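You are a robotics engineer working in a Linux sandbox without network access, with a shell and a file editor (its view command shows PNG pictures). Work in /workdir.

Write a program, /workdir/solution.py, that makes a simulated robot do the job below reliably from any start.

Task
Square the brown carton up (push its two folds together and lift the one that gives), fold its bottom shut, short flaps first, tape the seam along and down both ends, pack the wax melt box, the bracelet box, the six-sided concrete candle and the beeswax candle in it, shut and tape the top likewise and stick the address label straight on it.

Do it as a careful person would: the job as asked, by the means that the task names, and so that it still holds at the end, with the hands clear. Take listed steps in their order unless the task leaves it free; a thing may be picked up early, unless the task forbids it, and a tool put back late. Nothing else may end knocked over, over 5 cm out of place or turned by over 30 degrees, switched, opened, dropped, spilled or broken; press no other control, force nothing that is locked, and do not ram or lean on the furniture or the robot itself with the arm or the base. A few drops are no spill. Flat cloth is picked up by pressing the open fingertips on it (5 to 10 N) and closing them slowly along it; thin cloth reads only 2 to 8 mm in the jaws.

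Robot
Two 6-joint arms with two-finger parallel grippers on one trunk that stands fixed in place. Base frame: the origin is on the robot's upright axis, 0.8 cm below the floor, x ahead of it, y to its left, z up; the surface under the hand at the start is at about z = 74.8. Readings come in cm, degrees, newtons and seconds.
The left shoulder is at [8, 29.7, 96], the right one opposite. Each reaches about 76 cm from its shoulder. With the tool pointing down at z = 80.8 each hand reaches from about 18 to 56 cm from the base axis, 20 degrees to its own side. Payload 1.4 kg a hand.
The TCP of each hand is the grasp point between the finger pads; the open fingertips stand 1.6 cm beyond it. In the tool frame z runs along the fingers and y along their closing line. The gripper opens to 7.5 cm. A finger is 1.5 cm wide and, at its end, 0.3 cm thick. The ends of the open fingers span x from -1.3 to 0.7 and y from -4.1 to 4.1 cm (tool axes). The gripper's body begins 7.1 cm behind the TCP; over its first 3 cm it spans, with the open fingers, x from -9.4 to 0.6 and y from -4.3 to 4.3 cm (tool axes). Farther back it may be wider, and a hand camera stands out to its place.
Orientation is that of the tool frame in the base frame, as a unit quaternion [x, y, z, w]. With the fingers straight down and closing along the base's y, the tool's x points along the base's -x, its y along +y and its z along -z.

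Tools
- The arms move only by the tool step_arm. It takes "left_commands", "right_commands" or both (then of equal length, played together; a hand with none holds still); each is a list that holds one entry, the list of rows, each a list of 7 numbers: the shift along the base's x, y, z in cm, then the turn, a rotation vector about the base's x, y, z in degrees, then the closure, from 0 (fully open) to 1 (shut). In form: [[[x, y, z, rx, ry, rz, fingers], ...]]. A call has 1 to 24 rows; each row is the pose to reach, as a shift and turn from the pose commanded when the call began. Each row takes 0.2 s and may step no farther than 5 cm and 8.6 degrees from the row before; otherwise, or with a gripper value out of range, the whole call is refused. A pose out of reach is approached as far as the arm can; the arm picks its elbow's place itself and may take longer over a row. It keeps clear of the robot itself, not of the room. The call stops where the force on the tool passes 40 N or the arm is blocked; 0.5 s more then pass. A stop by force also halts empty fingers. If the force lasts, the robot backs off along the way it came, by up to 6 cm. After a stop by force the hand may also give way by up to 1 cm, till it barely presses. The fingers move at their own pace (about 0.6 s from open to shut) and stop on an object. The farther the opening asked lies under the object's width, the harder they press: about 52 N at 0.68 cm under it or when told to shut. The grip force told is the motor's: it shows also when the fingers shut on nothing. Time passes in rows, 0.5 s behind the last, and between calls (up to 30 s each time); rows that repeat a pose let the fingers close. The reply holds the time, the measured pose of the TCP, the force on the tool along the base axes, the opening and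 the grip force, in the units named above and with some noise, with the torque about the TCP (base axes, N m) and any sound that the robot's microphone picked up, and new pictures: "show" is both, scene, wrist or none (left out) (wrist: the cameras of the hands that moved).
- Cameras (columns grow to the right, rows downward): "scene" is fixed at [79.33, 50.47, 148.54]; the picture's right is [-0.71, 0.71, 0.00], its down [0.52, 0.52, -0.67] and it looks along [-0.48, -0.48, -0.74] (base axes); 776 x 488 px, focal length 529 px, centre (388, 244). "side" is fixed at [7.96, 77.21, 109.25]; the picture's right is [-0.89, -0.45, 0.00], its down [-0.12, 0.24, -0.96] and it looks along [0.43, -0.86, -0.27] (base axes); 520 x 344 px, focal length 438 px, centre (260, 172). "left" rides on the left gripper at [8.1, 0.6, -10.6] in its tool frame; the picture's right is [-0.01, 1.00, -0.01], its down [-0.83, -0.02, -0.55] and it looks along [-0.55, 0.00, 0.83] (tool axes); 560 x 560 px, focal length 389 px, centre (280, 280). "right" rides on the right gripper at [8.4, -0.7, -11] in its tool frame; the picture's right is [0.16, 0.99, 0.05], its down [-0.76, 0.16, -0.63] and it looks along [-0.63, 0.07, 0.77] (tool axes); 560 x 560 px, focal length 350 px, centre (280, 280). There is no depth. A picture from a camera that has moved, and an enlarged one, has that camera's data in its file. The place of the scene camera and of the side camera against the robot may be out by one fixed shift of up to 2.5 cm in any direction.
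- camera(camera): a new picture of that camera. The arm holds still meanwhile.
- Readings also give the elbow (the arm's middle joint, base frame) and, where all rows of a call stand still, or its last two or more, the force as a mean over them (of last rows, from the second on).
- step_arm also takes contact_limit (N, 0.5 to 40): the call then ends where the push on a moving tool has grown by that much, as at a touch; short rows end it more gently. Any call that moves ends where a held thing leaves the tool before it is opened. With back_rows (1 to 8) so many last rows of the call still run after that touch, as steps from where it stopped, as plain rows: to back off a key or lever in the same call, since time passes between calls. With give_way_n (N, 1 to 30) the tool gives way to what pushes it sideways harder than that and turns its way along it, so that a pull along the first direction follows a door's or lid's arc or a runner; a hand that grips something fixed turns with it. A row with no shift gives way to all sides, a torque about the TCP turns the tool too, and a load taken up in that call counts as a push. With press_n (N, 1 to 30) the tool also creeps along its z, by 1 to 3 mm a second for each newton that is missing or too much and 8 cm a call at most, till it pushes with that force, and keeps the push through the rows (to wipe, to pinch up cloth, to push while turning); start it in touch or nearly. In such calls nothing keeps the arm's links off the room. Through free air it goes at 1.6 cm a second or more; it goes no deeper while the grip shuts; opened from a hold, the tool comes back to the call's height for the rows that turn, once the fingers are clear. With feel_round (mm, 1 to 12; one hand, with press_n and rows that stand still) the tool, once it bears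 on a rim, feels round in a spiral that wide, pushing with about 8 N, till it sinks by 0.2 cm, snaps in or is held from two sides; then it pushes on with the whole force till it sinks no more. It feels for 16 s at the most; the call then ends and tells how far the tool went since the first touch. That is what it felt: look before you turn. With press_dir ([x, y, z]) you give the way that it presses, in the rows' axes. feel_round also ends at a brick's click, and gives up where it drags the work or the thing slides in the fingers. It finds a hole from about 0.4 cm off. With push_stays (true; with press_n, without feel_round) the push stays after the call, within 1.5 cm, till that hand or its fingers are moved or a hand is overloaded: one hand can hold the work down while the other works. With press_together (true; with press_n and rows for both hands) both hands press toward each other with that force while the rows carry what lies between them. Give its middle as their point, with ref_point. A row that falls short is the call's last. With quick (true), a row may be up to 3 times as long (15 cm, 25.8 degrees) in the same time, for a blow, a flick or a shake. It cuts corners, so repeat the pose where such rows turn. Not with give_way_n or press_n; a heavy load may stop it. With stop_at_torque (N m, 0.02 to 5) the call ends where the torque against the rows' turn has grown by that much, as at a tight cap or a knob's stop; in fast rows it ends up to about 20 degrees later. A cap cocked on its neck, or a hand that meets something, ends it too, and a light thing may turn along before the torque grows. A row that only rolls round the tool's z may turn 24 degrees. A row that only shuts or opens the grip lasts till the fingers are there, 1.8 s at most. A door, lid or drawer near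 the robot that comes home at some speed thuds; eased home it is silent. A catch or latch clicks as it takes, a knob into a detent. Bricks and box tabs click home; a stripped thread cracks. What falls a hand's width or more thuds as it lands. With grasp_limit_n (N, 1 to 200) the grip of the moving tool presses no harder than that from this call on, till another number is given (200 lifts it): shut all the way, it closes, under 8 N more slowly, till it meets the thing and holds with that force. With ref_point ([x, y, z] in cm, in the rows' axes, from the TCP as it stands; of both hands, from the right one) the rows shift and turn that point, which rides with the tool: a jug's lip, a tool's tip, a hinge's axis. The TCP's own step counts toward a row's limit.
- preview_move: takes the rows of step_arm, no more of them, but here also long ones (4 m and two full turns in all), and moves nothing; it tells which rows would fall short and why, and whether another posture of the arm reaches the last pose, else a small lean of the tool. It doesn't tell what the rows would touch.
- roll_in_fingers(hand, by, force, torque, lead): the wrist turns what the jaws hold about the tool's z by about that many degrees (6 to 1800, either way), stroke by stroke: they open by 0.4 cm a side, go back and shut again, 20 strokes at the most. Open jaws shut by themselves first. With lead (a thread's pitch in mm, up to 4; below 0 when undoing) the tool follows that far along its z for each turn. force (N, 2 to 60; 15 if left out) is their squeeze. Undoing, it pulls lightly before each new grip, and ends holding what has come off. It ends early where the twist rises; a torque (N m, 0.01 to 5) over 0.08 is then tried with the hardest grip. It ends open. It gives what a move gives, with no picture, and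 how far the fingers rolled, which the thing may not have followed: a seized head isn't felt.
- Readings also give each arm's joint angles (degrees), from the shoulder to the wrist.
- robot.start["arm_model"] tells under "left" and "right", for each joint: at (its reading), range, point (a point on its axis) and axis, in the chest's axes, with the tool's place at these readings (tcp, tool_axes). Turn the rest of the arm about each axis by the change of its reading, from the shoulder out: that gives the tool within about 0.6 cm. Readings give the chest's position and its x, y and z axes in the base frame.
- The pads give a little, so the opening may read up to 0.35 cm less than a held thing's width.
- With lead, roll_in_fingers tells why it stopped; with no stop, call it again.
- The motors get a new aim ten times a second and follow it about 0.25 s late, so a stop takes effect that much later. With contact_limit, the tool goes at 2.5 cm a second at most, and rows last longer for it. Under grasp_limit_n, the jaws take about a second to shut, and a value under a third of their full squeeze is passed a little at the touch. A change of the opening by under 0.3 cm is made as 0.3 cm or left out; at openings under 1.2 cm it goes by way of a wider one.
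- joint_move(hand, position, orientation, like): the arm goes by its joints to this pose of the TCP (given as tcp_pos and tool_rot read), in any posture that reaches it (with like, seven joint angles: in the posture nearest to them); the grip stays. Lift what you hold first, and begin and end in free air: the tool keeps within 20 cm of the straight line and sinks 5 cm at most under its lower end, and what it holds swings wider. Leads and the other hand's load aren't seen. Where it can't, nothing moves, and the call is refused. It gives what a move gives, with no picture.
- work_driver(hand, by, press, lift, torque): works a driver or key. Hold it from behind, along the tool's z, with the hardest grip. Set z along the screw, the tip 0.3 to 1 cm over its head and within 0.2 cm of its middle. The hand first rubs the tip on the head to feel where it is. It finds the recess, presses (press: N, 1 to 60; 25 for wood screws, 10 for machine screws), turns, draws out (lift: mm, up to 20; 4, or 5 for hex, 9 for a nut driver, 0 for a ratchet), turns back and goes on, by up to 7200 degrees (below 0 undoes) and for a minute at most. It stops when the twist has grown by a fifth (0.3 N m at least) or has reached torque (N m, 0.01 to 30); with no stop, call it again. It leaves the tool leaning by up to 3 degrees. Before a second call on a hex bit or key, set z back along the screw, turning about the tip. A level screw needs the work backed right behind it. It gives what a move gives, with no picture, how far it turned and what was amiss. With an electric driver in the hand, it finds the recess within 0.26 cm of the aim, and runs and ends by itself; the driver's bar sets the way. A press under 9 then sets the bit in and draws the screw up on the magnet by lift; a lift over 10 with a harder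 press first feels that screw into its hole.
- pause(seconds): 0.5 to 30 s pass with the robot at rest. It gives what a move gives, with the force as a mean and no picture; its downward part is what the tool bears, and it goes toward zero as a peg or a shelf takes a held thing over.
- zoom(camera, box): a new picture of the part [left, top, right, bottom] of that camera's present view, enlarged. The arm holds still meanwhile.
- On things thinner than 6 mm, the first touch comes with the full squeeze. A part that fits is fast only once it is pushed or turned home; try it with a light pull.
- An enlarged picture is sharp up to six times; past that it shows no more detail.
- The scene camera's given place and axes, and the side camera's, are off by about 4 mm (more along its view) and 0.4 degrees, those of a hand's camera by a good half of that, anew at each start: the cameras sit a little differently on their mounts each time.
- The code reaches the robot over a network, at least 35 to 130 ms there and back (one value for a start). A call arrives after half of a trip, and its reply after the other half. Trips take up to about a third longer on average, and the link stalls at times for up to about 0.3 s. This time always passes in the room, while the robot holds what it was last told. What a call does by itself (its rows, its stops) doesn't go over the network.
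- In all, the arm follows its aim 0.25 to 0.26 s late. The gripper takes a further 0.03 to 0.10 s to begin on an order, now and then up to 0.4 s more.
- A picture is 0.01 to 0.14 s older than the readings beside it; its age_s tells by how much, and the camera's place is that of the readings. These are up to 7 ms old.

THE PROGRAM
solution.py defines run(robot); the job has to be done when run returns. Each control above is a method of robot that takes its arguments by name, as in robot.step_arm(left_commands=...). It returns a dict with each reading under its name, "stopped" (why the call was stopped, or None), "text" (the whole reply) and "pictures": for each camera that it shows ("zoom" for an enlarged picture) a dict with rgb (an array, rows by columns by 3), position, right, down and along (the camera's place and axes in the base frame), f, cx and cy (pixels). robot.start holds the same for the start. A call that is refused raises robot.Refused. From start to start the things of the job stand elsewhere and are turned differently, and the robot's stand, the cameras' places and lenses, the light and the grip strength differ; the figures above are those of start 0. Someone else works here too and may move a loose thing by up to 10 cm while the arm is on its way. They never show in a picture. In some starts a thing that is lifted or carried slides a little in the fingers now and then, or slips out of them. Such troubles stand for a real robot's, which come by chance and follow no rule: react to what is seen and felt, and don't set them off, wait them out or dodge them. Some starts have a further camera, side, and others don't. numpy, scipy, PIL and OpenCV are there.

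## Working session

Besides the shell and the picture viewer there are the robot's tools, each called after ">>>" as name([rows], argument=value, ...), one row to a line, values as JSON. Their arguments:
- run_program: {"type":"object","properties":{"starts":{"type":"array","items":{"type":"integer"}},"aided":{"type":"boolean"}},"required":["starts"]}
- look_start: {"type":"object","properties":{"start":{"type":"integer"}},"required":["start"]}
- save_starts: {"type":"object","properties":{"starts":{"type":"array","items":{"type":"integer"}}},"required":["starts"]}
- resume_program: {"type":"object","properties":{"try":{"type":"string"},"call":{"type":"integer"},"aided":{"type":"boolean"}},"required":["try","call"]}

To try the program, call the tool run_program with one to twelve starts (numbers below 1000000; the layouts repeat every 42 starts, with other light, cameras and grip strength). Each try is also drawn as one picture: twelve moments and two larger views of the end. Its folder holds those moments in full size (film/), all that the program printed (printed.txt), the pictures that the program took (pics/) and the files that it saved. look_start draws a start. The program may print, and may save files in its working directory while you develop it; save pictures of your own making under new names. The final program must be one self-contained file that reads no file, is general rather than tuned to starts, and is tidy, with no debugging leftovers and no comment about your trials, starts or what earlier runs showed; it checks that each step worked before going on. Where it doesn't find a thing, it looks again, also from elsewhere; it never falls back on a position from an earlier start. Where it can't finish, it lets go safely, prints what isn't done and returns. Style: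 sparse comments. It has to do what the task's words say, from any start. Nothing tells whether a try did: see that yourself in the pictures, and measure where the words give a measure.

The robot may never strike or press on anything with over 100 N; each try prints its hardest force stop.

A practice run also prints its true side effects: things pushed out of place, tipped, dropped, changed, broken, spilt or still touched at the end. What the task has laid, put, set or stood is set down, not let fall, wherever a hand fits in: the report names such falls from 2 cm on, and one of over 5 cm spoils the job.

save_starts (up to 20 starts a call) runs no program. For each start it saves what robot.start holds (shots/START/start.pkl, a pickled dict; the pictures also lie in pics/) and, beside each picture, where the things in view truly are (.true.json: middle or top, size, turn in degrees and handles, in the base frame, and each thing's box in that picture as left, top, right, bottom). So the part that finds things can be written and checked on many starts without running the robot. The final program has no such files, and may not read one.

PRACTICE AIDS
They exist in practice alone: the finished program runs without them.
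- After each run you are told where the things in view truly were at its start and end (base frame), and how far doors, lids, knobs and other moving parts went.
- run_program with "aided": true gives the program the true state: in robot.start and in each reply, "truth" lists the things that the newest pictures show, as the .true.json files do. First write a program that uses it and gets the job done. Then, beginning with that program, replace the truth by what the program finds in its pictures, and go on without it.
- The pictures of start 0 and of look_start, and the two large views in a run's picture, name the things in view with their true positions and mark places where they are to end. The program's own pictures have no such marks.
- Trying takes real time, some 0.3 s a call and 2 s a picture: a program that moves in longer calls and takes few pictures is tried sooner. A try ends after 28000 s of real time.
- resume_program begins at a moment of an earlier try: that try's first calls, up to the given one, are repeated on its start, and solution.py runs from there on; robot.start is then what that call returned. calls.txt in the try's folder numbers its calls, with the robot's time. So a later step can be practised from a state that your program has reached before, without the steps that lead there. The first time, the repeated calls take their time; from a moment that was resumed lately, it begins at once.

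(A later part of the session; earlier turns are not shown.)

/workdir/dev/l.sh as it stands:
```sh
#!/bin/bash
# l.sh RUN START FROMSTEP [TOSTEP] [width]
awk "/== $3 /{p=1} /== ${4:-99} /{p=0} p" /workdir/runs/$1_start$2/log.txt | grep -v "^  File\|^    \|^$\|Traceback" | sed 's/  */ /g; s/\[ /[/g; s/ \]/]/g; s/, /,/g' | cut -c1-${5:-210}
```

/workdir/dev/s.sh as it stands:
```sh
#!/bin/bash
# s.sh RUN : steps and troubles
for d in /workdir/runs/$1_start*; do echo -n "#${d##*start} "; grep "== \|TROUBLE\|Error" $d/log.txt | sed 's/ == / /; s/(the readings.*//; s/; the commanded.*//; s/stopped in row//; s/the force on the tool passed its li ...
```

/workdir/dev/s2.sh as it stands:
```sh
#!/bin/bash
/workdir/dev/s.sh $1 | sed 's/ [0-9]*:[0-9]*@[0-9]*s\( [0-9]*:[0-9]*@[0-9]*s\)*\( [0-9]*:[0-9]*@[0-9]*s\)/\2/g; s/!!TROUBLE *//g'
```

>>> run_program(starts=[81,123,165,207,103,104,105,106,107,108,109,110], aided=true)

```text
start 81: the program ran to its end; ended at 1358 s after 674 calls; force stops 0; side effects: none; picture: runs/088_start81/film.png
truly, at the start (base frame, cm): brown carton middle [35.0, 12.6, 73.6], turned -80.0 degrees; wax melt box middle [41.4, 40.2, 74.8], turned -66.0 degrees; brown carton inside top [30.3, 11.7, 81.3], turned -80.0 degrees; bracelet box middle [21.7, 38.7, 75.0], turned 105.0 degrees; six-sided concrete candle middle [51.2, 31.7, 75.5], turned 98.0 degrees; beeswax candle middle [20.3, 29.5, 77.0], turned -80.0 degrees; address label middle [33.9, -44.8, 81.0], turned -122.0 degrees; brown carton back bottom flap middle [28.7, -3.8, 74.5], turned to 0.0 degrees (shut 90.0, open 0.0); brown carton front bottom flap middle [26.0, 10.9, 73.6], turned to 0.0 degrees (shut 90.0, open 0.0); brown carton back wall middle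 [37.7, -2.1, 74.5], turned to 178.0 degrees (shut 90.0, open 0.0); brown carton left bottom flap middle [25.8, 14.0, 74.3], turned to 0.0 degrees (shut 90.0, open 0.0); brown carton left wall middle [34.4, 15.6, 74.3], turned to 2.0 degrees (shut 90.0, open 0.0); brown carton back top flap middle [46.7, -0.5, 74.5], turned to 0.0 degrees (shut 90.0, open 0.0); brown carton right top flap middle [46.8, -3.5, 73.9], turned to -0.0 degrees (shut 90.0, open 0.0); brown carton front top flap middle [43.9, 14.2, 73.6], turned to 0.0 degrees (shut 90.0, open 0.0); brown carton left top flap middle [43.0, 17.1, 74.3], turned to 0.0 degrees (shut 90.0, open 0.0)
truly, at the end (base frame, cm): brown carton middle [39.1, 10.4, 78.9], turned 40.0 degrees; wax melt box middle [48.8, 8.4, 75.5], turned 42.0 degrees; brown carton inside top [44.0, 4.5, 74.2], turned 40.0 degrees; bracelet box middle [48.5, 8.8, 78.4], turned 41.0 degrees; six-sided concrete candle middle [39.5, -1.0, 76.2], turned 68.0 degrees; beeswax candle middle [42.4, 4.5, 77.5], turned -59.0 degrees; address label middle [44.8, 0.9, 84.5], turned -51.0 degrees; label feeder middle [36.2, -46.2, 77.2], turned -122.0 degrees; red tape gun middle [41.4, -26.8, 76.4], turned -24.0 degrees; brown carton front top flap middle [41.6, 7.5, 84.2], turned to 90.2 degrees (shut 90.0, open 0.0); brown carton right top flap middle [49.5, 9.0, 83.9], turned to 89.9 degrees (shut 90.0, open 0.0)
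truly, parts that move: brown carton back bottom flap turns from 90 (shut) to 0 (open) degrees: 0 at the start, -11.3 to 90.6 on the way, 90 at the end; brown carton front bottom flap turns from 90 (shut) to 0 (open) degrees: 0 at the start, 0 to 90.5 on the way, 90 at the end; brown carton back wall turns from 90 (shut) to 0 (open) degrees: 178 at the start, 45 to 178 on the way, 91.1 at the end; brown carton left bottom flap turns from 90 (shut) to 0 (open) degrees: 0 at the start, 0 to 152.7 on the way, 89.7 at the end; brown carton left wall turns from 90 (shut) to 0 (open) degrees: 2 at the start, 2 to 135 on the way, 88.9 at the end; brown carton back top flap turns from 90 (shut) to 0 (open) degrees: 0 at the start, -0.9 to 90.3 on the way, 90.2 at the end; brown carton right top flap turns from 90 (shut) to 0 (open) degrees: -0 at the start, -105.1 to 94.5 on the way, 89.9 at the end; brown carton front top flap turns from 90 (shut) to 0 (open) degrees: 0 at the start, -8 to 90.3 on the way, 90.2 at the end
cpu 112 s, 347 MB

start 123: the program ran to its end; ended at 1398 s after 791 calls; force stops 0; side effects: none; picture: runs/088_start123/film.png
truly, at the start (base frame, cm): brown carton middle [35.0, 12.6, 73.6], turned -80.0 degrees; wax melt box middle [41.4, 40.2, 74.8], turned -66.0 degrees; brown carton inside top [30.3, 11.7, 81.3], turned -80.0 degrees; bracelet box middle [21.7, 38.7, 75.0], turned 105.0 degrees; six-sided concrete candle middle [51.2, 31.7, 75.5], turned 98.0 degrees; beeswax candle middle [20.3, 29.5, 77.0], turned -80.0 degrees; address label middle [33.9, -44.8, 81.0], turned -122.0 degrees; brown carton back bottom flap middle [28.7, -3.8, 74.5], turned to 0.0 degrees (shut 90.0, open 0.0); brown carton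 right bottom flap middle [29.6, -6.7, 73.9], turned to -0.0 degrees (shut 90.0, open 0.0); brown carton back wall middle [37.7, -2.1, 74.5], turned to 178.0 degrees (shut 90.0, open 0.0); brown carton right wall middle [38.2, -5.1, 73.9], turned to 2.0 degrees (shut 90.0, open 0.0); brown carton front bottom flap middle [26.0, 10.9, 73.6], turned to 0.0 degrees (shut 90.0, open 0.0); brown carton left bottom flap middle [25.8, 14.0, 74.3], turned to 0.0 degrees (shut 90.0, open 0.0); brown carton left wall middle [34.4, 15.6, 74.3], turned to 2.0 degrees (shut 90.0, open 0.0); brown carton back top flap middle [46.7, -0.5, 74.5], turned to 0.0 degrees (shut 90.0, open 0.0); brown carton right top flap middle [46.8, -3.5, 73.9], turned to -0.0 degrees (shut 90.0, open 0.0)
truly, at the end (base frame, cm): brown carton middle [39.4, 8.5, 78.9], turned 40.0 degrees; wax melt box middle [48.8, 7.0, 75.5], turned 41.0 degrees; brown carton inside top [44.4, 2.6, 74.2], turned 40.0 degrees; bracelet box middle [49.2, 6.7, 78.4], turned 42.0 degrees; six-sided concrete candle middle [39.8, -3.3, 76.2], turned 10.0 degrees; beeswax candle middle [42.4, 3.1, 77.5], turned -73.0 degrees; address label middle [45.1, -0.5, 84.4], turned -51.0 degrees; label feeder middle [36.2, -46.2, 77.2], turned -122.0 degrees; red tape gun middle [47.6, -17.9, 80.8], turned -52.0 degrees; brown carton front top flap middle [41.9, 5.6, 84.2], turned to 90.2 degrees (shut 90.0, open 0.0)
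truly, parts that move: brown carton back bottom flap turns from 90 (shut) to 0 (open) degrees: 0 at the start, -13.3 to 90.4 on the way, 90 at the end; brown carton right bottom flap turns from 90 (shut) to 0 (open) degrees: -0 at the start, -0 to 154.3 on the way, 89.7 at the end; brown carton back wall turns from 90 (shut) to 0 (open) degrees: 178 at the start, 49.2 to 178 on the way, 92.4 at the end; brown carton right wall turns from 90 (shut) to 0 (open) degrees: 2 at the start, 2 to 130.8 on the way, 87.6 at the end; brown carton front bottom flap turns from 90 (shut) to 0 (open) degrees: 0 at the start, -1.5 to 90.4 on the way, 90 at the end; brown carton left bottom flap turns from 90 (shut) to 0 (open) degrees: 0 at the start, 0 to 149.6 on the way, 89.7 at the end; brown carton left wall turns from 90 (shut) to 0 (open) degrees: 2 at the start, 2 to 130.8 on the way, 87.6 at the end; brown carton back top flap turns from 90 (shut) to 0 (open) degrees: 0 at the start, -1.3 to 90.3 on the way, 90.3 at the end
FAILED 17 put_gun_back Failed('the tape gun was not found')
cpu 176 s, 347 MB

start 165: the program ran to its end; ended at 1303 s after 635 calls; force stops 0; side effects: none; picture: runs/088_start165/film.png
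truly, at the start (base frame, cm): brown carton middle [35.0, 12.6, 73.6], turned -80.0 degrees; wax melt box middle [41.4, 40.2, 74.8], turned -66.0 degrees; brown carton inside top [30.3, 11.7, 81.3], turned -80.0 degrees; bracelet box middle [21.7, 38.7, 75.0], turned 105.0 degrees; six-sided concrete candle middle [51.2, 31.7, 75.5], turned 98.0 degrees; beeswax candle middle [20.3, 29.5, 77.0], turned -80.0 degrees; address label middle [33.9, -44.8, 81.0], turned -122.0 degrees; brown carton back bottom flap middle [28.7, -3.8, 74.5], turned to 0.0 degrees (shut 90.0, open 0.0); brown carton right bottom flap middle [29.6, -6.7, 73.9], turned to -0.0 degrees (shut 90.0, open 0.0); brown carton back wall middle [37.7, -2.1, 74.5], turned to 178.0 degrees (shut 90.0, open 0.0); brown carton front bottom flap middle [26.0, 10.9, 73.6], turned to 0.0 degrees (shut 90.0, open 0.0); brown carton left bottom flap middle [25.8, 14.0, 74.3], turned to 0.0 degrees (shut 90.0, open 0.0); brown carton right wall middle [38.2, -5.1, 73.9], turned to 2.0 degrees (shut 90.0, open 0.0); brown carton left wall middle [34.4, 15.6, 74.3], turned to 2.0 degrees (shut 90.0, open 0.0); brown carton back top flap middle [46.7, -0.5, 74.5], turned to 0.0 degrees (shut 90.0, open 0.0); brown carton right top flap middle [46.8, -3.5, 73.9], turned to -0.0 degrees (shut 90.0, open 0.0)
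truly, at the end (base frame, cm): brown carton middle [39.9, 10.4, 78.9], turned 40.0 degrees; wax melt box middle [49.0, 8.3, 75.5], turned 40.0 degrees; brown carton inside top [44.8, 4.5, 74.2], turned 40.0 degrees; bracelet box middle [49.3, 8.4, 78.4], turned 39.0 degrees; six-sided concrete candle middle [39.8, -1.8, 76.2], turned 11.0 degrees; beeswax candle middle [42.3, 4.3, 77.6], turned -57.0 degrees; address label middle [45.2, 0.4, 84.4], turned -51.0 degrees; label feeder middle [36.2, -46.2, 77.2], turned -122.0 degrees; red tape gun middle [41.2, -26.5, 76.4], turned -25.0 degrees; brown carton front top flap middle [42.3, 7.4, 84.2], turned to 90.2 degrees (shut 90.0, open 0.0); brown carton right top flap middle [49.9, 8.8, 83.9], turned to 90.0 degrees (shut 90.0, open 0.0)
truly, parts that move: brown carton back bottom flap turns from 90 (shut) to 0 (open) degrees: 0 at the start, -11.1 to 90.6 on the way, 90 at the end; brown carton right bottom flap turns from 90 (shut) to 0 (open) degrees: -0 at the start, -0 to 151.6 on the way, 89.7 at the end; brown carton back wall turns from 90 (shut) to 0 (open) degrees: 178 at the start, 45 to 178 on the way, 88.8 at the end; brown carton front bottom flap turns from 90 (shut) to 0 (open) degrees: 0 at the start, -8.9 to 90.5 on the way, 90 at the end; brown carton left bottom flap turns from 90 (shut) to 0 (open) degrees: 0 at the start, 0 to 153 on the way, 89.7 at the end; brown carton right wall turns from 90 (shut) to 0 (open) degrees: 2 at the start, 2 to 135 on the way, 91.2 at the end; brown carton left wall turns from 90 (shut) to 0 (open) degrees: 2 at the start, 2 to 135 on the way, 91.2 at the end; brown carton back top flap turns from 90 (shut) to 0 (open) degrees: 0 at the start, -1.7 to 90.3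 on the way, 90.3 at the end
cpu 107 s, 348 MB

start 207: the program ran to its end; ended at 1349 s after 680 calls; force stops 0; side effects: none; picture: runs/088_start207/film.png
truly, at the start (base frame, cm): brown carton middle [35.0, 12.6, 73.6], turned -80.0 degrees; wax melt box middle [41.4, 40.2, 74.8], turned -66.0 degrees; brown carton inside top [30.3, 11.7, 81.3], turned -80.0 degrees; bracelet box middle [21.7, 38.7, 75.0], turned 105.0 degrees; six-sided concrete candle middle [51.2, 31.7, 75.5], turned 98.0 degrees; beeswax candle middle [20.3, 29.5, 77.0], turned -80.0 degrees; address label middle [33.9, -44.8, 81.0], turned -122.0 degrees; brown carton back bottom flap middle [28.7, -3.8, 74.5], turned to 0.0 degrees (shut 90.0, open 0.0); brown carton right bottom flap middle [29.6, -6.7, 73.9], turned to -0.0 degrees (shut 90.0, open 0.0); brown carton back wall middle [37.7, -2.1, 74.5], turned to 178.0 degrees (shut 90.0, open 0.0); brown carton front bottom flap middle [26.0, 10.9, 73.6], turned to 0.0 degrees (shut 90.0, open 0.0); brown carton left bottom flap middle [25.8, 14.0, 74.3], turned to 0.0 degrees (shut 90.0, open 0.0); brown carton right wall middle [38.2, -5.1, 73.9], turned to 2.0 degrees (shut 90.0, open 0.0); brown carton left wall middle [34.4, 15.6, 74.3], turned to 2.0 degrees (shut 90.0, open 0.0); brown carton back top flap middle [46.7, -0.5, 74.5], turned to 0.0 degrees (shut 90.0, open 0.0); brown carton right top flap middle [46.8, -3.5, 73.9], turned to -0.0 degrees (shut 90.0, open 0.0)
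truly, at the end (base frame, cm): brown carton middle [42.9, 6.5, 78.9], turned 37.0 degrees; wax melt box middle [52.5, 3.7, 75.5], turned 37.0 degrees; brown carton inside top [47.5, 0.3, 74.2], turned 37.0 degrees; six-sided concrete candle middle [42.5, -5.1, 76.2], turned -1.0 degrees; address label middle [47.7, -3.3, 84.4], turned -55.0 degrees; label feeder middle [36.2, -46.2, 77.2], turned -122.0 degrees; red tape gun middle [41.3, -26.9, 76.4], turned -26.0 degrees
truly, parts that move: brown carton back bottom flap turns from 90 (shut) to 0 (open) degrees: 0 at the start, -11.7 to 90.4 on the way, 90 at the end; brown carton right bottom flap turns from 90 (shut) to 0 (open) degrees: -0 at the start, -0 to 148.9 on the way, 89.7 at the end; brown carton back wall turns from 90 (shut) to 0 (open) degrees: 178 at the start, 45 to 178 on the way, 92.2 at the end; brown carton front bottom flap turns from 90 (shut) to 0 (open) degrees: 0 at the start, -7.8 to 90.3 on the way, 90 at the end; brown carton left bottom flap turns from 90 (shut) to 0 (open) degrees: 0 at the start, 0 to 149.9 on the way, 89.7 at the end; brown carton right wall turns from 90 (shut) to 0 (open) degrees: 2 at the start, 2 to 135 on the way, 87.8 at the end; brown carton left wall turns from 90 (shut) to 0 (open) degrees: 2 at the start, 2 to 135 on the way, 87.8 at the end; brown carton back top flap turns from 90 (shut) to 0 (open) degrees: 0 at the start, -2.1 to 90.3 on the way, 90.3 at the end
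cpu 115 s, 347 MB

start 103: the program ran to its end; ended at 1208 s after 597 calls; force stops 0; side effects: none; picture: runs/088_start103/film.png
truly, at the start (base frame, cm): brown carton middle [44.2, 4.5, 74.1], turned -123.0 degrees; wax melt box middle [28.5, 17.3, 75.3], turned -85.0 degrees; brown carton inside top [40.3, 7.1, 81.8], turned -123.0 degrees; bracelet box middle [53.0, 20.1, 75.5], turned 68.0 degrees; six-sided concrete candle middle [33.0, 28.1, 76.1], turned -147.0 degrees; beeswax candle middle [50.0, 39.4, 77.7], turned -52.0 degrees; address label middle [39.3, -56.9, 81.4], turned -54.0 degrees; brown carton back bottom flap middle [28.5, -3.2, 75.0], turned to 0.0 degrees (shut 90.0, open 0.0); brown carton back wall middle [36.2, -8.1, 75.0], turned to 178.0 degrees (shut 90.0, open 0.0); brown carton left bottom flap middle [38.5, 11.8, 74.8], turned to 0.0 degrees (shut 90.0, open 0.0); brown carton front bottom flap middle [36.5, 9.4, 74.1], turned to 0.0 degrees (shut 90.0, open 0.0); brown carton back top flap middle [43.9, -13.0, 75.0], turned to 0.0 degrees (shut 90.0, open 0.0); brown carton left wall middle [45.9, 7.1, 74.8], turned to 2.0 degrees (shut 90.0, open 0.0); brown carton front top flap middle [51.9, -0.4, 74.1], turned to 0.0 degrees (shut 90.0, open 0.0); brown carton left top flap middle [53.2, 2.4, 74.8], turned to 0.0 degrees (shut 90.0, open 0.0); red tape gun middle [49.8, -32.8, 76.8], turned 3.0 degrees
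truly, at the end (base frame, cm): brown carton middle [44.3, 3.1, 79.4], turned 36.0 degrees; wax melt box middle [54.5, -0.5, 76.0], turned -144.0 degrees; brown carton inside top [48.9, -3.1, 74.7], turned 36.0 degrees; bracelet box middle [54.6, -1.0, 79.1], turned -149.0 degrees; six-sided concrete candle middle [44.1, -8.6, 76.8], turned -164.0 degrees; beeswax candle middle [47.5, -2.9, 78.2], turned -76.0 degrees; address label middle [48.8, -6.4, 84.9], turned -53.0 degrees; label feeder middle [41.4, -55.3, 77.7], turned -54.0 degrees; red tape gun middle [49.8, -33.7, 76.8], turned 4.0 degrees; brown carton left wall middle [40.4, -9.3, 79.4], turned to 88.6 degrees (shut 90.0, open 0.0); brown carton left top flap middle [43.4, -7.0, 84.3], turned to 89.9 degrees (shut 90.0, open 0.0)
truly, parts that move: brown carton back bottom flap turns from 90 (shut) to 0 (open) degrees: 0 at the start, -12.7 to 90.7 on the way, 90 at the end; brown carton back wall turns from 90 (shut) to 0 (open) degrees: 178 at the start, 46.7 to 178 on the way, 91.4 at the end; brown carton left bottom flap turns from 90 (shut) to 0 (open) degrees: 0 at the start, 0 to 150.3 on the way, 89.7 at the end; brown carton front bottom flap turns from 90 (shut) to 0 (open) degrees: 0 at the start, 0 to 90.5 on the way, 90 at the end; brown carton back top flap turns from 90 (shut) to 0 (open) degrees: 0 at the start, -2 to 90.3 on the way, 90.2 at the end; brown carton left wall turns from 90 (shut) to 0 (open) degrees: 2 at the start, 2 to 133.3 on the way, 88.6 at the end; brown carton front top flap turns from 90 (shut) to 0 (open) degrees: 0 at the start, -2.9 to 90.3 on the way, 90.2 at the end; brown carton left top flap turns from 90 (shut) to 0 (open) degrees: 0 at the start, -113.6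 to 103 on the way, 89.9 at the end
cpu 95 s, 347 MB

start 104: the program ran to its end; ended at 1293 s after 670 calls; force stops 0; side effects: none; picture: runs/088_start104/film.png
truly, at the start (base frame, cm): brown carton middle [47.9, 9.6, 73.8], turned -100.0 degrees; wax melt box middle [67.6, 2.8, 75.0], turned -102.0 degrees; brown carton inside top [43.3, 10.4, 81.5], turned -100.0 degrees; bracelet box middle [48.3, 33.5, 75.2], turned 40.0 degrees; six-sided concrete candle middle [59.9, 37.2, 75.9], turned -63.0 degrees; beeswax candle middle [39.4, 44.2, 77.6], turned 158.0 degrees; address label middle [45.0, -51.4, 81.1], turned -102.0 degrees; label feeder middle [47.5, -52.0, 77.4], turned -102.0 degrees; red tape gun middle [45.3, -29.5, 76.5], turned 36.0 degrees; brown carton right bottom flap middle [36.2, -6.6, 74.0], turned to -0.0 degrees (shut 90.0, open 0.0); brown carton right wall middle [44.8, -8.2, 74.0], turned to 2.0 degrees (shut 90.0, open 0.0); brown carton back bottom flap middle [36.3, -3.6, 74.7], turned to 0.0 degrees (shut 90.0, open 0.0)
truly, at the end (base frame, cm): brown carton middle [41.3, 6.7, 79.1], turned 84.0 degrees; wax melt box middle [50.2, 11.7, 75.7], turned 82.0 degrees; brown carton inside top [48.9, 5.9, 74.4], turned 84.0 degrees; bracelet box middle [50.1, 11.6, 78.6], turned -99.0 degrees; six-sided concrete candle middle [51.8, 40.2, 75.9], turned -59.0 degrees; beeswax candle middle [39.4, 44.2, 77.6], turned 158.0 degrees; address label middle [45.0, -51.4, 81.1], turned -102.0 degrees; label feeder middle [47.5, -52.0, 77.4], turned -102.0 degrees; red tape gun middle [52.2, -36.7, 76.5], turned 2.0 degrees; brown carton left top flap middle [47.4, -8.0, 85.6], turned to -65.0 degrees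 (shut 90.0, open 0.0)
truly, parts that move: brown carton right bottom flap turns from 90 (shut) to 0 (open) degrees: -0 at the start, -0 to 152.6 on the way, 89.8 at the end; brown carton right wall turns from 90 (shut) to 0 (open) degrees: 2 at the start, 2 to 133.2 on the way, 88.7 at the end; brown carton back bottom flap turns from 90 (shut) to 0 (open) degrees: 0 at the start, -12.3 to 90.7 on the way, 90.1 at the end; brown carton left bottom flap turns from 90 (shut) to 0 (open) degrees: 0 at the start, 0 to 153.4 on the way, 89.8 at the end; brown carton left wall turns from 90 (shut) to 0 (open) degrees: 2 at the start, 2 to 133.2 on the way, 88.7 at the end; brown carton front bottom flap turns from 90 (shut) to 0 (open) degrees: 0 at the start, -0.7 to 90.5 on the way, 90.1 at the end; brown carton left top flap turns from 90 (shut) to 0 (open) degrees: 0 at the start, -111.7 to 1.7 on the way, -65 at the end; brown carton front top flap turns from 90 (shut) to 0 (open) degrees: 0 at the start, -15.2 to 3.2 on the way, -3.5 at the end
FAILED 10 pack Failed("stopped in row 8 (left hand): the force on the tool changed by as much as was asked; the commanded pose now lies on the row's line, as far along as the tool got")
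cpu 134 s, 347 MB

start 105: the program ran to its end; ended at 1242 s after 608 calls; force stops 0; side effects: none; picture: runs/088_start105/film.png
truly, at the start (base frame, cm): brown carton middle [32.7, 16.4, 73.7], turned -92.0 degrees; wax melt box middle [35.4, 31.9, 74.9], turned 161.0 degrees; brown carton inside top [28.0, 16.6, 81.3], turned -92.0 degrees; bracelet box middle [47.9, 40.3, 75.1], turned 161.0 degrees; six-sided concrete candle middle [37.5, 41.4, 75.5], turned -77.0 degrees; beeswax candle middle [56.3, 25.8, 77.1], turned 109.0 degrees; address label middle [41.4, -40.1, 81.0], turned -120.0 degrees; brown carton back wall middle [32.0, 1.4, 74.6], turned to 178.0 degrees (shut 90.0, open 0.0); brown carton back bottom flap middle [22.9, 1.8, 74.6], turned to 0.0 degrees (shut 90.0, open 0.0); brown carton right bottom flap middle [23.2, -1.2, 73.9], turned to -0.0 degrees (shut 90.0, open 0.0); brown carton right wall middle [31.9, -1.6, 73.9], turned to 2.0 degrees (shut 90.0, open 0.0); brown carton back top flap middle [41.2, 1.1, 74.6], turned to 0.0 degrees (shut 90.0, open 0.0); brown carton right top flap middle [40.6, -1.9, 73.9], turned to -0.0 degrees (shut 90.0, open 0.0); brown carton left wall middle [32.8, 19.4, 74.3], turned to 2.0 degrees (shut 90.0, open 0.0); brown carton left top flap middle [41.5, 19.1, 74.3], turned to 0.0 degrees (shut 90.0, open 0.0); brown carton left bottom flap middle [24.1, 19.8, 74.3], turned to 0.0 degrees (shut 90.0, open 0.0)
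truly, at the end (base frame, cm): brown carton middle [44.2, 6.3, 79.0], turned 34.0 degrees; wax melt box middle [53.4, 3.6, 75.6], turned -146.0 degrees; brown carton inside top [48.5, 0.0, 74.3], turned 34.0 degrees; bracelet box middle [53.4, 3.5, 78.5], turned 35.0 degrees; six-sided concrete candle middle [43.4, -5.3, 76.2], turned -48.0 degrees; beeswax candle middle [46.4, 0.0, 77.6], turned -66.0 degrees; address label middle [48.4, -3.5, 84.5], turned -55.0 degrees; label feeder middle [43.6, -41.4, 77.2], turned -120.0 degrees; red tape gun middle [48.4, -20.6, 76.4], turned -2.0 degrees
truly, parts that move: brown carton back wall turns from 90 (shut) to 0 (open) degrees: 178 at the start, 49.8 to 178 on the way, 91.7 at the end; brown carton back bottom flap turns from 90 (shut) to 0 (open) degrees: 0 at the start, -11.1 to 90.4 on the way, 90 at the end; brown carton right bottom flap turns from 90 (shut) to 0 (open) degrees: -0 at the start, -0 to 151.3 on the way, 89.7 at the end; brown carton right wall turns from 90 (shut) to 0 (open) degrees: 2 at the start, 2 to 130.2 on the way, 88.3 at the end; brown carton back top flap turns from 90 (shut) to 0 (open) degrees: 0 at the start, -1.6 to 90.3 on the way, 90.2 at the end; brown carton right top flap turns from 90 (shut) to 0 (open) degrees: -0 at the start, -101.6 to 92.5 on the way, 89.9 at the end; brown carton left wall turns from 90 (shut) to 0 (open) degrees: 2 at the start, 2 to 130.2 on the way, 88.3 at the end; brown carton left top flap turns from 90 (shut) to 0 (open) degrees: 0 at the start, -102.8 to 93.4 on the way, 89.9 at the end
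cpu 98 s, 348 MB

start 106: the program ran to its end; ended at 1322 s after 648 calls; force stops 0; side effects: none; picture: runs/088_start106/film.png
truly, at the start (base frame, cm): brown carton middle [43.5, 17.3, 73.8], turned -2.0 degrees; wax melt box middle [36.0, 40.3, 74.9], turned 123.0 degrees; brown carton inside top [43.3, 12.6, 81.5], turned -2.0 degrees; bracelet box middle [62.1, 47.6, 75.1], turned 158.0 degrees; six-sided concrete candle middle [40.7, 58.5, 75.6], turned -95.0 degrees; beeswax candle middle [29.0, 30.7, 77.2], turned -48.0 degrees; address label middle [47.9, -39.2, 81.2], turned -58.0 degrees; brown carton left bottom flap middle [40.1, 8.7, 74.5], turned to 0.0 degrees (shut 90.0, open 0.0); brown carton front bottom flap middle [43.1, 8.2, 73.8], turned to 0.0 degrees (shut 90.0, open 0.0); red tape gun middle [44.1, -15.7, 76.5], turned 55.0 degrees; brown carton left wall middle [40.5, 17.5, 74.5], turned to 2.0 degrees (shut 90.0, open 0.0); brown carton left top flap middle [40.9, 26.2, 74.5], turned to 0.0 degrees (shut 90.0, open 0.0); brown carton front top flap middle [43.9, 26.5, 73.8], turned to 0.0 degrees (shut 90.0, open 0.0); brown carton back bottom flap middle [58.1, 7.6, 74.7], turned to 0.0 degrees (shut 90.0, open 0.0); brown carton back wall middle [58.5, 16.7, 74.7], turned to 178.0 degrees (shut 90.0, open 0.0); brown carton back top flap middle [58.9, 25.8, 74.7], turned to 0.0 degrees (shut 90.0, open 0.0)
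truly, at the end (base frame, cm): brown carton middle [43.7, 4.9, 79.1], turned 34.0 degrees; wax melt box middle [53.3, 2.2, 75.6], turned 34.0 degrees; brown carton inside top [48.0, -1.4, 74.4], turned 34.0 degrees; bracelet box middle [53.8, 2.4, 78.4], turned 37.0 degrees; six-sided concrete candle middle [43.2, -6.8, 76.4], turned -47.0 degrees; beeswax candle middle [46.8, -1.0, 77.5], turned -23.0 degrees; address label middle [48.6, -4.2, 84.6], turned -54.0 degrees; label feeder middle [50.1, -37.8, 77.4], turned -58.0 degrees; red tape gun middle [49.2, -21.7, 76.5], turned 25.0 degrees; brown carton left wall middle [39.5, -7.2, 79.1], turned to 87.4 degrees (shut 90.0, open 0.0); brown carton left top flap middle [42.5, -5.0, 84.1], turned to 89.9 degrees (shut 90.0, open 0.0)
truly, parts that move: brown carton left bottom flap turns from 90 (shut) to 0 (open) degrees: 0 at the start, 0 to 149.2 on the way, 89.7 at the end; brown carton front bottom flap turns from 90 (shut) to 0 (open) degrees: 0 at the start, -1.5 to 90.4 on the way, 90 at the end; brown carton left wall turns from 90 (shut) to 0 (open) degrees: 2 at the start, 2 to 129.8 on the way, 87.4 at the end; brown carton left top flap turns from 90 (shut) to 0 (open) degrees: 0 at the start, -113.8 to 101.7 on the way, 89.9 at the end; brown carton front top flap turns from 90 (shut) to 0 (open) degrees: 0 at the start, -4.6 to 90.3 on the way, 90.2 at the end; brown carton back bottom flap turns from 90 (shut) to 0 (open) degrees: 0 at the start, -13.1 to 90.5 on the way, 90 at the end; brown carton back wall turns from 90 (shut) to 0 (open) degrees: 178 at the start, 50.2 to 178 on the way, 92.6 at the end; brown carton back top flap turns from 90 (shut) to 0 (open) degrees: 0 at the start,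 -1.7 to 90.3 on the way, 90.3 at the end
cpu 102 s, 348 MB

start 107: the program ran to its end; ended at 1309 s after 637 calls; force stops 0; side effects: none; picture: runs/088_start107/film.png
truly, at the start (base frame, cm): wax melt box middle [61.3, 12.8, 76.3], turned -77.0 degrees; brown carton inside top [32.6, 4.3, 82.8], turned -99.0 degrees; bracelet box middle [35.7, 40.9, 76.5], turned 148.0 degrees; six-sided concrete candle middle [30.7, 25.5, 77.1], turned -99.0 degrees; beeswax candle middle [53.5, 23.5, 78.7], turned 128.0 degrees; address label middle [44.6, -47.4, 82.5], turned -74.0 degrees; brown carton back bottom flap middle [25.9, -9.8, 76.1], turned to 0.0 degrees (shut 90.0, open 0.0); brown carton front bottom flap middle [28.2, 5.0, 75.2], turned to 0.0 degrees (shut 90.0, open 0.0); brown carton right bottom flap middle [25.8, -12.8, 75.4], turned to -0.0 degrees (shut 90.0, open 0.0); brown carton back wall middle [34.9, -11.2, 76.1], turned to 178.0 degrees (shut 90.0, open 0.0); brown carton left bottom flap middle [29.1, 7.9, 75.8], turned to 0.0 degrees (shut 90.0, open 0.0); brown carton right wall middle [34.5, -14.2, 75.4], turned to 2.0 degrees (shut 90.0, open 0.0); brown carton left wall middle [37.7, 6.6, 75.8], turned to 2.0 degrees (shut 90.0, open 0.0); brown carton back top flap middle [44.0, -12.6, 76.1], turned to 0.0 degrees (shut 90.0, open 0.0); brown carton right top flap middle [43.1, -15.5, 75.4], turned to -0.0 degrees (shut 90.0, open 0.0); brown carton front top flap middle [46.3, 2.2, 75.2], turned to 0.0 degrees (shut 90.0, open 0.0)
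truly, at the end (base frame, cm): brown carton middle [43.9, 4.5, 80.5], turned 34.0 degrees; wax melt box middle [53.0, 1.2, 77.0], turned 34.0 degrees; brown carton inside top [48.2, -1.8, 75.8], turned 34.0 degrees; bracelet box middle [53.1, 1.3, 79.7], turned 35.0 degrees; six-sided concrete candle middle [42.7, -7.2, 77.8], turned -116.0 degrees; beeswax candle middle [46.3, -1.2, 79.3], turned 138.0 degrees; address label middle [48.5, -5.7, 86.0], turned -55.0 degrees; label feeder middle [47.1, -46.7, 78.7], turned -74.0 degrees
truly, parts that move: brown carton back bottom flap turns from 90 (shut) to 0 (open) degrees: 0 at the start, -11.6 to 90.8 on the way, 90 at the end; brown carton front bottom flap turns from 90 (shut) to 0 (open) degrees: 0 at the start, 0 to 90.7 on the way, 90 at the end; brown carton right bottom flap turns from 90 (shut) to 0 (open) degrees: -0 at the start, -0 to 151.3 on the way, 89.7 at the end; brown carton back wall turns from 90 (shut) to 0 (open) degrees: 178 at the start, 46.1 to 178 on the way, 89.6 at the end; brown carton left bottom flap turns from 90 (shut) to 0 (open) degrees: 0 at the start, 0 to 152.3 on the way, 89.7 at the end; brown carton right wall turns from 90 (shut) to 0 (open) degrees: 2 at the start, 2 to 133.8 on the way, 90.4 at the end; brown carton left wall turns from 90 (shut) to 0 (open) degrees: 2 at the start, 2 to 133.8 on the way, 90.4 at the end; brown carton back top flap turns from 90 (shut) to 0 (open) degrees: 0 at the start, -6.2 to 90.3 on the way, 90.3 at the end
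cpu 104 s, 347 MB

start 108: the program ran to its end; ended at 1259 s after 604 calls; force stops 0; side effects: none; picture: runs/088_start108/film.png
truly, at the start (base frame, cm): brown carton middle [48.4, 2.7, 74.3], turned -87.0 degrees; wax melt box middle [50.1, 20.7, 75.3], turned 47.0 degrees; brown carton inside top [43.7, 2.5, 81.9], turned -87.0 degrees; bracelet box middle [64.0, 27.3, 75.5], turned 81.0 degrees; six-sided concrete candle middle [43.8, 30.6, 76.4], turned 15.0 degrees; beeswax candle middle [39.2, 18.1, 78.1], turned 165.0 degrees; address label middle [55.6, -49.4, 81.6], turned -98.0 degrees; brown carton back bottom flap middle [39.9, -12.6, 75.2], turned to 0.0 degrees (shut 90.0, open 0.0); brown carton front bottom flap middle [39.3, 2.3, 74.3], turned to 0.0 degrees (shut 90.0, open 0.0); brown carton left bottom flap middle [39.5, 5.4, 74.9], turned to 0.0 degrees (shut 90.0, open 0.0); brown carton right bottom flap middle [40.4, -15.6, 74.5], turned to -0.0 degrees (shut 90.0, open 0.0); brown carton left wall middle [48.2, 5.7, 74.9], turned to 2.0 degrees (shut 90.0, open 0.0); brown carton back wall middle [49.0, -12.2, 75.2], turned to 178.0 degrees (shut 90.0, open 0.0); brown carton right wall middle [49.2, -15.3, 74.5], turned to 2.0 degrees (shut 90.0, open 0.0); brown carton left top flap middle [57.0, 6.1, 74.9], turned to 0.0 degrees (shut 90.0, open 0.0); brown carton front top flap middle [57.5, 3.1, 74.3], turned to 0.0 degrees (shut 90.0, open 0.0)
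truly, at the end (base frame, cm): brown carton middle [42.0, 4.5, 79.6], turned 41.0 degrees; wax melt box middle [52.5, 2.1, 76.1], turned 40.0 degrees; brown carton inside top [47.0, -1.3, 74.9], turned 41.0 degrees; bracelet box middle [53.3, 1.0, 78.8], turned -139.0 degrees; six-sided concrete candle middle [42.8, -6.9, 77.1], turned 70.0 degrees; beeswax candle middle [45.4, -0.8, 78.7], turned -165.0 degrees; address label middle [48.1, -4.3, 85.1], turned -49.0 degrees; red tape gun middle [50.5, -30.7, 77.0], turned -18.0 degrees; label feeder middle [58.2, -49.8, 77.8], turned -98.0 degrees; brown carton left wall middle [39.1, -8.2, 79.6], turned to 88.7 degrees (shut 90.0, open 0.0); brown carton left top flap middle [41.9, -5.6, 84.5], turned to 90.0 degrees (shut 90.0, open 0.0)
truly, parts that move: brown carton back bottom flap turns from 90 (shut) to 0 (open) degrees: 0 at the start, -12.5 to 90.7 on the way, 90 at the end; brown carton front bottom flap turns from 90 (shut) to 0 (open) degrees: 0 at the start, -1.9 to 90.5 on the way, 90 at the end; brown carton left bottom flap turns from 90 (shut) to 0 (open) degrees: 0 at the start, 0 to 154.9 on the way, 89.7 at the end; brown carton right bottom flap turns from 90 (shut) to 0 (open) degrees: -0 at the start, -0 to 151.3 on the way, 89.7 at the end; brown carton left wall turns from 90 (shut) to 0 (open) degrees: 2 at the start, 2 to 130.6 on the way, 88.7 at the end; brown carton back wall turns from 90 (shut) to 0 (open) degrees: 178 at the start, 49.4 to 178 on the way, 91.3 at the end; brown carton right wall turns from 90 (shut) to 0 (open) degrees: 2 at the start, 2 to 130.6 on the way, 88.7 at the end; brown carton left top flap turns from 90 (shut) to 0 (open) degrees: 0 at the start, -112.5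 to 97.7 on the way, 90 at the end
cpu 99 s, 347 MB

start 109: the program ran to its end; ended at 381 s after 283 calls; force stops 0; side effects: none; picture: runs/088_start109/film.png
truly, at the start (base frame, cm): brown carton middle [36.1, 9.4, 74.2], turned -78.0 degrees; wax melt box middle [50.8, 27.9, 75.3], turned 154.0 degrees; brown carton inside top [31.5, 8.4, 81.8], turned -78.0 degrees; bracelet box middle [39.0, 43.9, 75.5], turned 84.0 degrees; six-sided concrete candle middle [35.4, 31.9, 76.0], turned 28.0 degrees; beeswax candle middle [19.1, 29.6, 77.6], turned 157.0 degrees; address label middle [53.8, -37.1, 81.5], turned -83.0 degrees; brown carton back bottom flap middle [30.4, -7.2, 75.1], turned to 0.0 degrees (shut 90.0, open 0.0); brown carton front bottom flap middle [27.2, 7.5, 74.2], turned to 0.0 degrees (shut 90.0, open 0.0); brown carton right bottom flap middle [31.4, -10.0, 74.4], turned to -0.0 degrees (shut 90.0, open 0.0); brown carton left bottom flap middle [26.9, 10.5, 74.8], turned to 0.0 degrees (shut 90.0, open 0.0); brown carton back wall middle [39.3, -5.2, 75.1], turned to 178.0 degrees (shut 90.0, open 0.0); brown carton right wall middle [39.9, -8.2, 74.4], turned to 2.0 degrees (shut 90.0, open 0.0); brown carton left wall middle [35.5, 12.3, 74.8], turned to 2.0 degrees (shut 90.0, open 0.0); brown carton left top flap middle [44.0, 14.2, 74.8], turned to 0.0 degrees (shut 90.0, open 0.0); brown carton back top flap middle [48.2, -3.3, 75.1], turned to 0.0 degrees (shut 90.0, open 0.0)
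truly, at the end (base frame, cm): brown carton middle [36.1, 9.4, 74.2], turned -78.0 degrees; wax melt box middle [54.1, 37.9, 75.3], turned 121.0 degrees; brown carton inside top [31.5, 8.4, 81.8], turned -78.0 degrees; bracelet box middle [39.0, 43.9, 75.5], turned 84.0 degrees; six-sided concrete candle middle [35.4, 31.9, 76.0], turned 28.0 degrees; beeswax candle middle [19.1, 29.6, 77.6], turned 157.0 degrees; address label middle [53.8, -37.1, 81.5], turned -83.0 degrees; red tape gun middle [44.5, -23.6, 76.9], turned 14.0 degrees; label feeder middle [56.4, -36.8, 77.7], turned -83.0 degrees; brown carton left wall middle [35.5, 12.3, 74.8], turned to 2.0 degrees (shut 90.0, open 0.0); brown carton left bottom flap middle [26.9, 10.5, 74.8], turned to 0.0 degrees (shut 90.0, open 0.0); brown carton left top flap middle [44.0, 14.2, 74.8], turned to 0.0 degrees (shut 90.0, open 0.0); brown carton right bottom flap middle [31.4, -10.0, 74.4], turned to -0.0 degrees (shut 90.0, open 0.0)
truly, parts that move: brown carton back bottom flap turns from 90 (shut) to 0 (open) degrees: 0 at the start, 0 to 0 on the way, 0 at the end; brown carton front bottom flap turns from 90 (shut) to 0 (open) degrees: 0 at the start, 0 to 0 on the way, 0 at the end; brown carton right bottom flap turns from 90 (shut) to 0 (open) degrees: -0 at the start, -0 to -0 on the way, -0 at the end; brown carton left bottom flap turns from 90 (shut) to 0 (open) degrees: 0 at the start, 0 to 0 on the way, 0 at the end; brown carton back wall turns from 90 (shut) to 0 (open) degrees: 178 at the start, 178 to 178 on the way, 178 at the end; brown carton right wall turns from 90 (shut) to 0 (open) degrees: 2 at the start, 2 to 2 on the way, 2 at the end; brown carton left wall turns from 90 (shut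) to 0 (open) degrees: 2 at the start, 2 to 2 on the way, 2 at the end; brown carton left top flap turns from 90 (shut) to 0 (open) degrees: 0 at the start, 0 to 0 on the way, 0 at the end
FAILED 1 make_room Failed('the beeswax candle was not found')
cpu 128 s, 385 MB

start 110: the program ran to its end; ended at 1342 s after 666 calls; force stops 0; side effects: none; picture: runs/088_start110/film.png
truly, at the start (base frame, cm): brown carton middle [51.8, 7.4, 74.9], turned -106.0 degrees; wax melt box middle [72.4, 8.9, 76.0], turned -123.0 degrees; brown carton inside top [47.3, 8.8, 82.5], turned -106.0 degrees; bracelet box middle [58.7, 34.1, 76.2], turned -170.0 degrees; six-sided concrete candle middle [48.4, 37.4, 77.0], turned 168.0 degrees; beeswax candle middle [47.4, 46.5, 78.8], turned 3.0 degrees; address label middle [53.5, -44.6, 82.2], turned -105.0 degrees; brown carton back bottom flap middle [38.9, -4.4, 75.8], turned to 0.0 degrees (shut 90.0, open 0.0); brown carton right bottom flap middle [38.4, -7.4, 75.1], turned to -0.0 degrees (shut 90.0, open 0.0); brown carton back wall middle [47.7, -7.0, 75.8], turned to 178.0 degrees (shut 90.0, open 0.0); brown carton front bottom flap middle [43.0, 10.0, 74.9], turned to 0.0 degrees (shut 90.0, open 0.0); brown carton left bottom flap middle [44.3, 12.8, 75.5], turned to 0.0 degrees (shut 90.0, open 0.0); brown carton back top flap middle [56.4, -9.5, 75.8], turned to 0.0 degrees (shut 90.0, open 0.0); brown carton left wall middle [52.7, 10.3, 75.5], turned to 2.0 degrees (shut 90.0, open 0.0); brown carton front top flap middle [60.6, 4.9, 74.9], turned to 0.0 degrees (shut 90.0, open 0.0); brown carton left top flap middle [61.1, 7.9, 75.5], turned to 0.0 degrees (shut 90.0, open 0.0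)
truly, at the end (base frame, cm): brown carton middle [43.5, 5.6, 80.2], turned 34.0 degrees; wax melt box middle [53.2, 2.9, 76.7], turned 37.0 degrees; brown carton inside top [47.8, -0.7, 75.5], turned 34.0 degrees; bracelet box middle [53.3, 2.9, 79.4], turned 34.0 degrees; six-sided concrete candle middle [43.6, -6.2, 77.7], turned -164.0 degrees; beeswax candle middle [47.0, -0.2, 79.3], turned -53.0 degrees; address label middle [48.8, -4.0, 85.7], turned -56.0 degrees; label feeder middle [56.0, -45.2, 78.4], turned -105.0 degrees; brown carton left wall middle [39.2, -6.7, 80.2], turned to 88.3 degrees (shut 90.0, open 0.0); brown carton left top flap middle [42.3, -4.4, 85.1], turned to 90.0 degrees (shut 90.0, open 0.0)
truly, parts that move: brown carton back bottom flap turns from 90 (shut) to 0 (open) degrees: 0 at the start, -12.1 to 90.6 on the way, 90 at the end; brown carton right bottom flap turns from 90 (shut) to 0 (open) degrees: -0 at the start, -0 to 155.4 on the way, 89.7 at the end; brown carton back wall turns from 90 (shut) to 0 (open) degrees: 178 at the start, 48.6 to 178 on the way, 91.7 at the end; brown carton front bottom flap turns from 90 (shut) to 0 (open) degrees: 0 at the start, -8 to 90.5 on the way, 90 at the end; brown carton left bottom flap turns from 90 (shut) to 0 (open) degrees: 0 at the start, 0 to 151 on the way, 89.7 at the end; brown carton back top flap turns from 90 (shut) to 0 (open) degrees: 0 at the start, -1.6 to 90.3 on the way, 90.3 at the end; brown carton left wall turns from 90 (shut) to 0 (open) degrees: 2 at the start, 2 to 131.4 on the way, 88.3 at the end; brown carton front top flap turns from 90 (shut) to 0 (open) degrees: 0 at the start, -8.7 to 90.3 on the way, 90.3 at the end
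cpu 118 s, 346 MB
```

```bash
cd /workdir && dev/s2.sh 088 | cut -c1-330; dev/l.sh 088 109 0 2 170 | grep -v "look:\|stand_by" | head -60
```

```text
#103 17:596@1207s 
#104 10:348@740s [434 888s 11 (left hand): the force on the tool changed by as much as was asked] [465 946s 10 (left hand): the force on the tool changed by as much as was asked] [514 1032s 8 (left hand): the force on the tool changed by as much as was asked] [563 1116s 11 (left hand): the force on the tool changed by as much as
#105 10:305@642s [376 758s the concrete candle is not where it was set down] 17:590@1214s 
#106 6:237@494s [253 520s 6 (right hand): the held thing left the tool] 17:630@1291s 
#107 17:613@1272s 
#108 17:603@1258s 
#109 1:58@110s [107 173s the beeswax candle was not found] [142 215s the beeswax candle was not found] [177 257s the beeswax candle was not found] [212 298s the beeswax candle was not found] [247 335s the beeswax candle was not found] [282 376s the beeswax candle was not found] 
#110 17:649@1315s 
#123 10:299@618s [384 758s 8 (left hand): the held thing left the tool] 14:490@978s [523 1042s 13 (right hand): the held thing left the tool] 17:580@1156s [615 1194s the tape gun was not found] [650 1234s the tape gun was not found] [685 1273s the tape gun was not found] [720 1313s the tape gun was not found] [755 1357s the tape
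#165 10:324@709s [359 766s row 1 (row 1: the arm would meet the robot's body; short by 0.8 cm and 0.0 degrees)] 17:618@1281s 
#207 1:42@86s [51 100s 6 (left hand): the held thing left the tool] 10:350@723s [385 782s row 1 (row 1: the arm would meet the robot's body; short by 0.8 cm and 0.0 degrees)] 17:652@1315s [661 1327s 6 (right hand): the held thing left the tool] 
#81 10:319@695s [364 763s row 1 (row 1: the arm would meet the robot's body; short by 0.9 cm and 0.0 degrees)] 17:657@1337s 
0 0s == 0 survey
41 63s calibrated [36.22 9.4 74.16 -78.31 2.1] 12 4.406297315160717 [1.4 1.3 1.4 1.4 1.1 0.8 0.9 2.5 1. 1.9 0.7 1.]
41 63s rev 0.2908751619459665 0.49771948998178506 [0.44 0.47 0.36 0.38 0.37 0.32 0.63 0.62 0.54 0.54 0.62 0.62 0.66]
41 63s calibrated [36.08 9.39 74.13 -78.27 2.1] 12 4.502302054664811 [1.5 1.2 1.3 0.9 1.2 1.1 1.1 2.5 1. 2.1 0.6 1.]
41 63s table 0.7693616653709943 [20.09 -1.65 74.13 6.86]
41 63s tape gun 0.73 [44.23 -23.67 77.03 14.04 0. 0. 1.] ERR[-0.3 -0.1 0.1] 0
41 63s label 0.68 [53.61 -37.24 81.62 6.83] ERR[-0.2 -0.1 0.1] -0
41 63s bracelet box 0.74 [38.86 43.82 74.13 84.22 0. 0. 0.96] ERR[-0.1 -0.1 0.1] 0 k0.97
41 63s wax melt box 0.73 [50.58 27.61 74.13 153.63 0. 0. 0.96] ERR[-0.2 -0.3 0.1] -0 k0.98
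41 63s concrete candle 0.68 [35.16 31.94 74.13 -2.55 0. 0. 0.95] ERR[-0.2 0. 0.2] -1 k1.00
57 104s beeswax candle 0.5 [71.2 2.03 76.23 -1.25 0. 90. 0.91] ERR[52. -31. -1.4] -8 k0.96
58 110s == 1 make_room
58 110s site [42. 10. 74.13 -90.] flaw 0.0 cost 0.7 [50. 38. 38. 34.] [50. 45. 17. 11. 20. 19.]
61 111s see wax melt box 0.78 [50.63 27.73 74.13 333.37 0. 0. 0.96] ERR[-0.2 -0.2 0.1] -1 k0.98
61 111s shift wax melt box [54. 38. 74.13 300.] flaw 0.0 price 0.0 [20. 10. 21. 11.] -5.0 0.0 0.0
62 116s pick:1214 L[50.4 27.9 80.9] F[-12 2 0] w7.10 m11 C[36.1,9.4,74.2] y-78 t0 w2/178 B0,-,0,- T0,-,0,0 
63 116s see wax melt box 0.77 [50.49 27.95 74.13 333.42 0. 0. 0.96] ERR[-0.3 0.1 0.1] -1 k0.98
63 116s see wax melt box 0.79 [50.55 27.87 74.13 333.37 0. 0. 0.96] ERR[-0.3 -0. 0.1] -1 k0.98
64 119s pick:1220 L[50.2 28.1 75.4] F[-4 1 2] w7.10 m15 C[36.1,9.4,74.2] y-78 t0 w2/178 B0,-,0,- T0,-,0,0 
64 119s down 0.2760138585373255
65 119s see wax melt box 0.78 [50.58 27.94 74.13 333.64 0. 0. 0.96] ERR[-0.2 0. 0.1] -0 k0.98
66 121s take:1183 L[50.2 28.1 75.1] F[-6 0 0] w5.05 m21 C[36.1,9.4,74.2] y-78 t0 w2/178 B0,-,0,- T0,-,0,0 
67 123s pick:1225 L[50.3 28.1 80.8] F[-1 1 -4] w5.05 m11 C[36.1,9.4,74.2] y-78 t0 w2/178 B0,-,0,- T0,-,0,0 
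68 125s put:1255 L[53.7 38.1 80.2] F[-7 -1 0] w5.05 m11 C[36.1,9.4,74.2] y-78 t0 w2/- B0,-,0,- T0,-,0,0 
69 125s inhand wax melt box 0.78 [0.3 -0.1 -0. -0. -2.1 0.] ERR[-0.1 -0. -0.] -31 k0.98
70 127s put:1257 L[53.7 38.4 75.5] F[0 0 2] w5.05 m19 C[36.1,9.4,74.2] y-78 t0 w2/- B0,-,0,- T0,-,0,0 
71 128s release:1194 L[53.9 38.6 75.5] F[-13 0 2] w7.06 m19 C[36.1,9.4,74.2] y-78 t0 w2/- B0,-,0,- T0,-,0,0 
72 130s put:1259 L[53.7 38.6 80.4] F[2 1 -2] w7.06 m9 C[36.1,9.4,74.2] y-78 t0 w2/- B0,-,0,- T0,-,0,0 
75 134s see beeswax candle 0.34 [70.5 0.56 76.23 3.98 0. 90. 0.91] ERR[51.6 -32.5 -1.4] -3 k0.96
107 173s !!TROUBLE the beeswax candle was not found
107 173s site [44. 8. 74.13 -100.] flaw 0.0 cost 0.8 [34. 29. 23. 14.] [39. 48. 26. 19. 27. 26.]
110 175s see beeswax candle 0.34 [69.5 7.39 76.23 186.83 0. 90. 0.91] ERR[50. -18.8 -1.4] -0 k0.96
142 215s !!TROUBLE the beeswax candle was not found
142 215s site [44. 8. 74.13 -90.] flaw 0.1 cost 0.7 [49. 37. 38. 35.] [46. 41. 13. 8. 17. 16.]
145 216s see beeswax candle 0.3 [70.72 0.41 76.23 3.58 0. 90. 0.91] ERR[51.8 -32.6 -1.4] -3 k0.96
177 257s !!TROUBLE the beeswax candle was not found
177 257s site [42. 8. 74.13 -100.] flaw 0.0 cost 0.8 [39. 34. 27. 19.] [33. 48. 36. 18. 25. 24.]
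180 259s see beeswax candle 0.35 [70.86 1.92 76.23 -1.74 0. 90. 0.91] ERR[51.7 -31.1 -1.4] -9 k0.96
212 298s !!TROUBLE the beeswax candle was not found
212 298s site [44. 6. 74.13 -100.] flaw 0.0 cost 0.8 [36. 33. 26. 18.] [40. 47. 33. 14. 22. 21.]
215 300s see beeswax candle 0.4 [71.1 -6.04 76.23 186.55 0. 90. 0.91] ERR[51.6 -32.2 -1.4] -0 k0.96
247 335s !!TROUBLE the beeswax candle was not found
247 335s site [44. 8. 74.13 -90.] flaw 0.1 cost 0.7 [49. 37. 38. 35.] [46. 41. 13. 8. 17. 16.]
250 337s see beeswax candle 0.33 [71.2 -6.08 76.23 184.91 0. 90. 0.91] ERR[51.8 -32.2 -1.4] -2 k0.96
282 376s !!TROUBLE the beeswax candle was not found
<run_path>.Failed: the beeswax candle was not found
```

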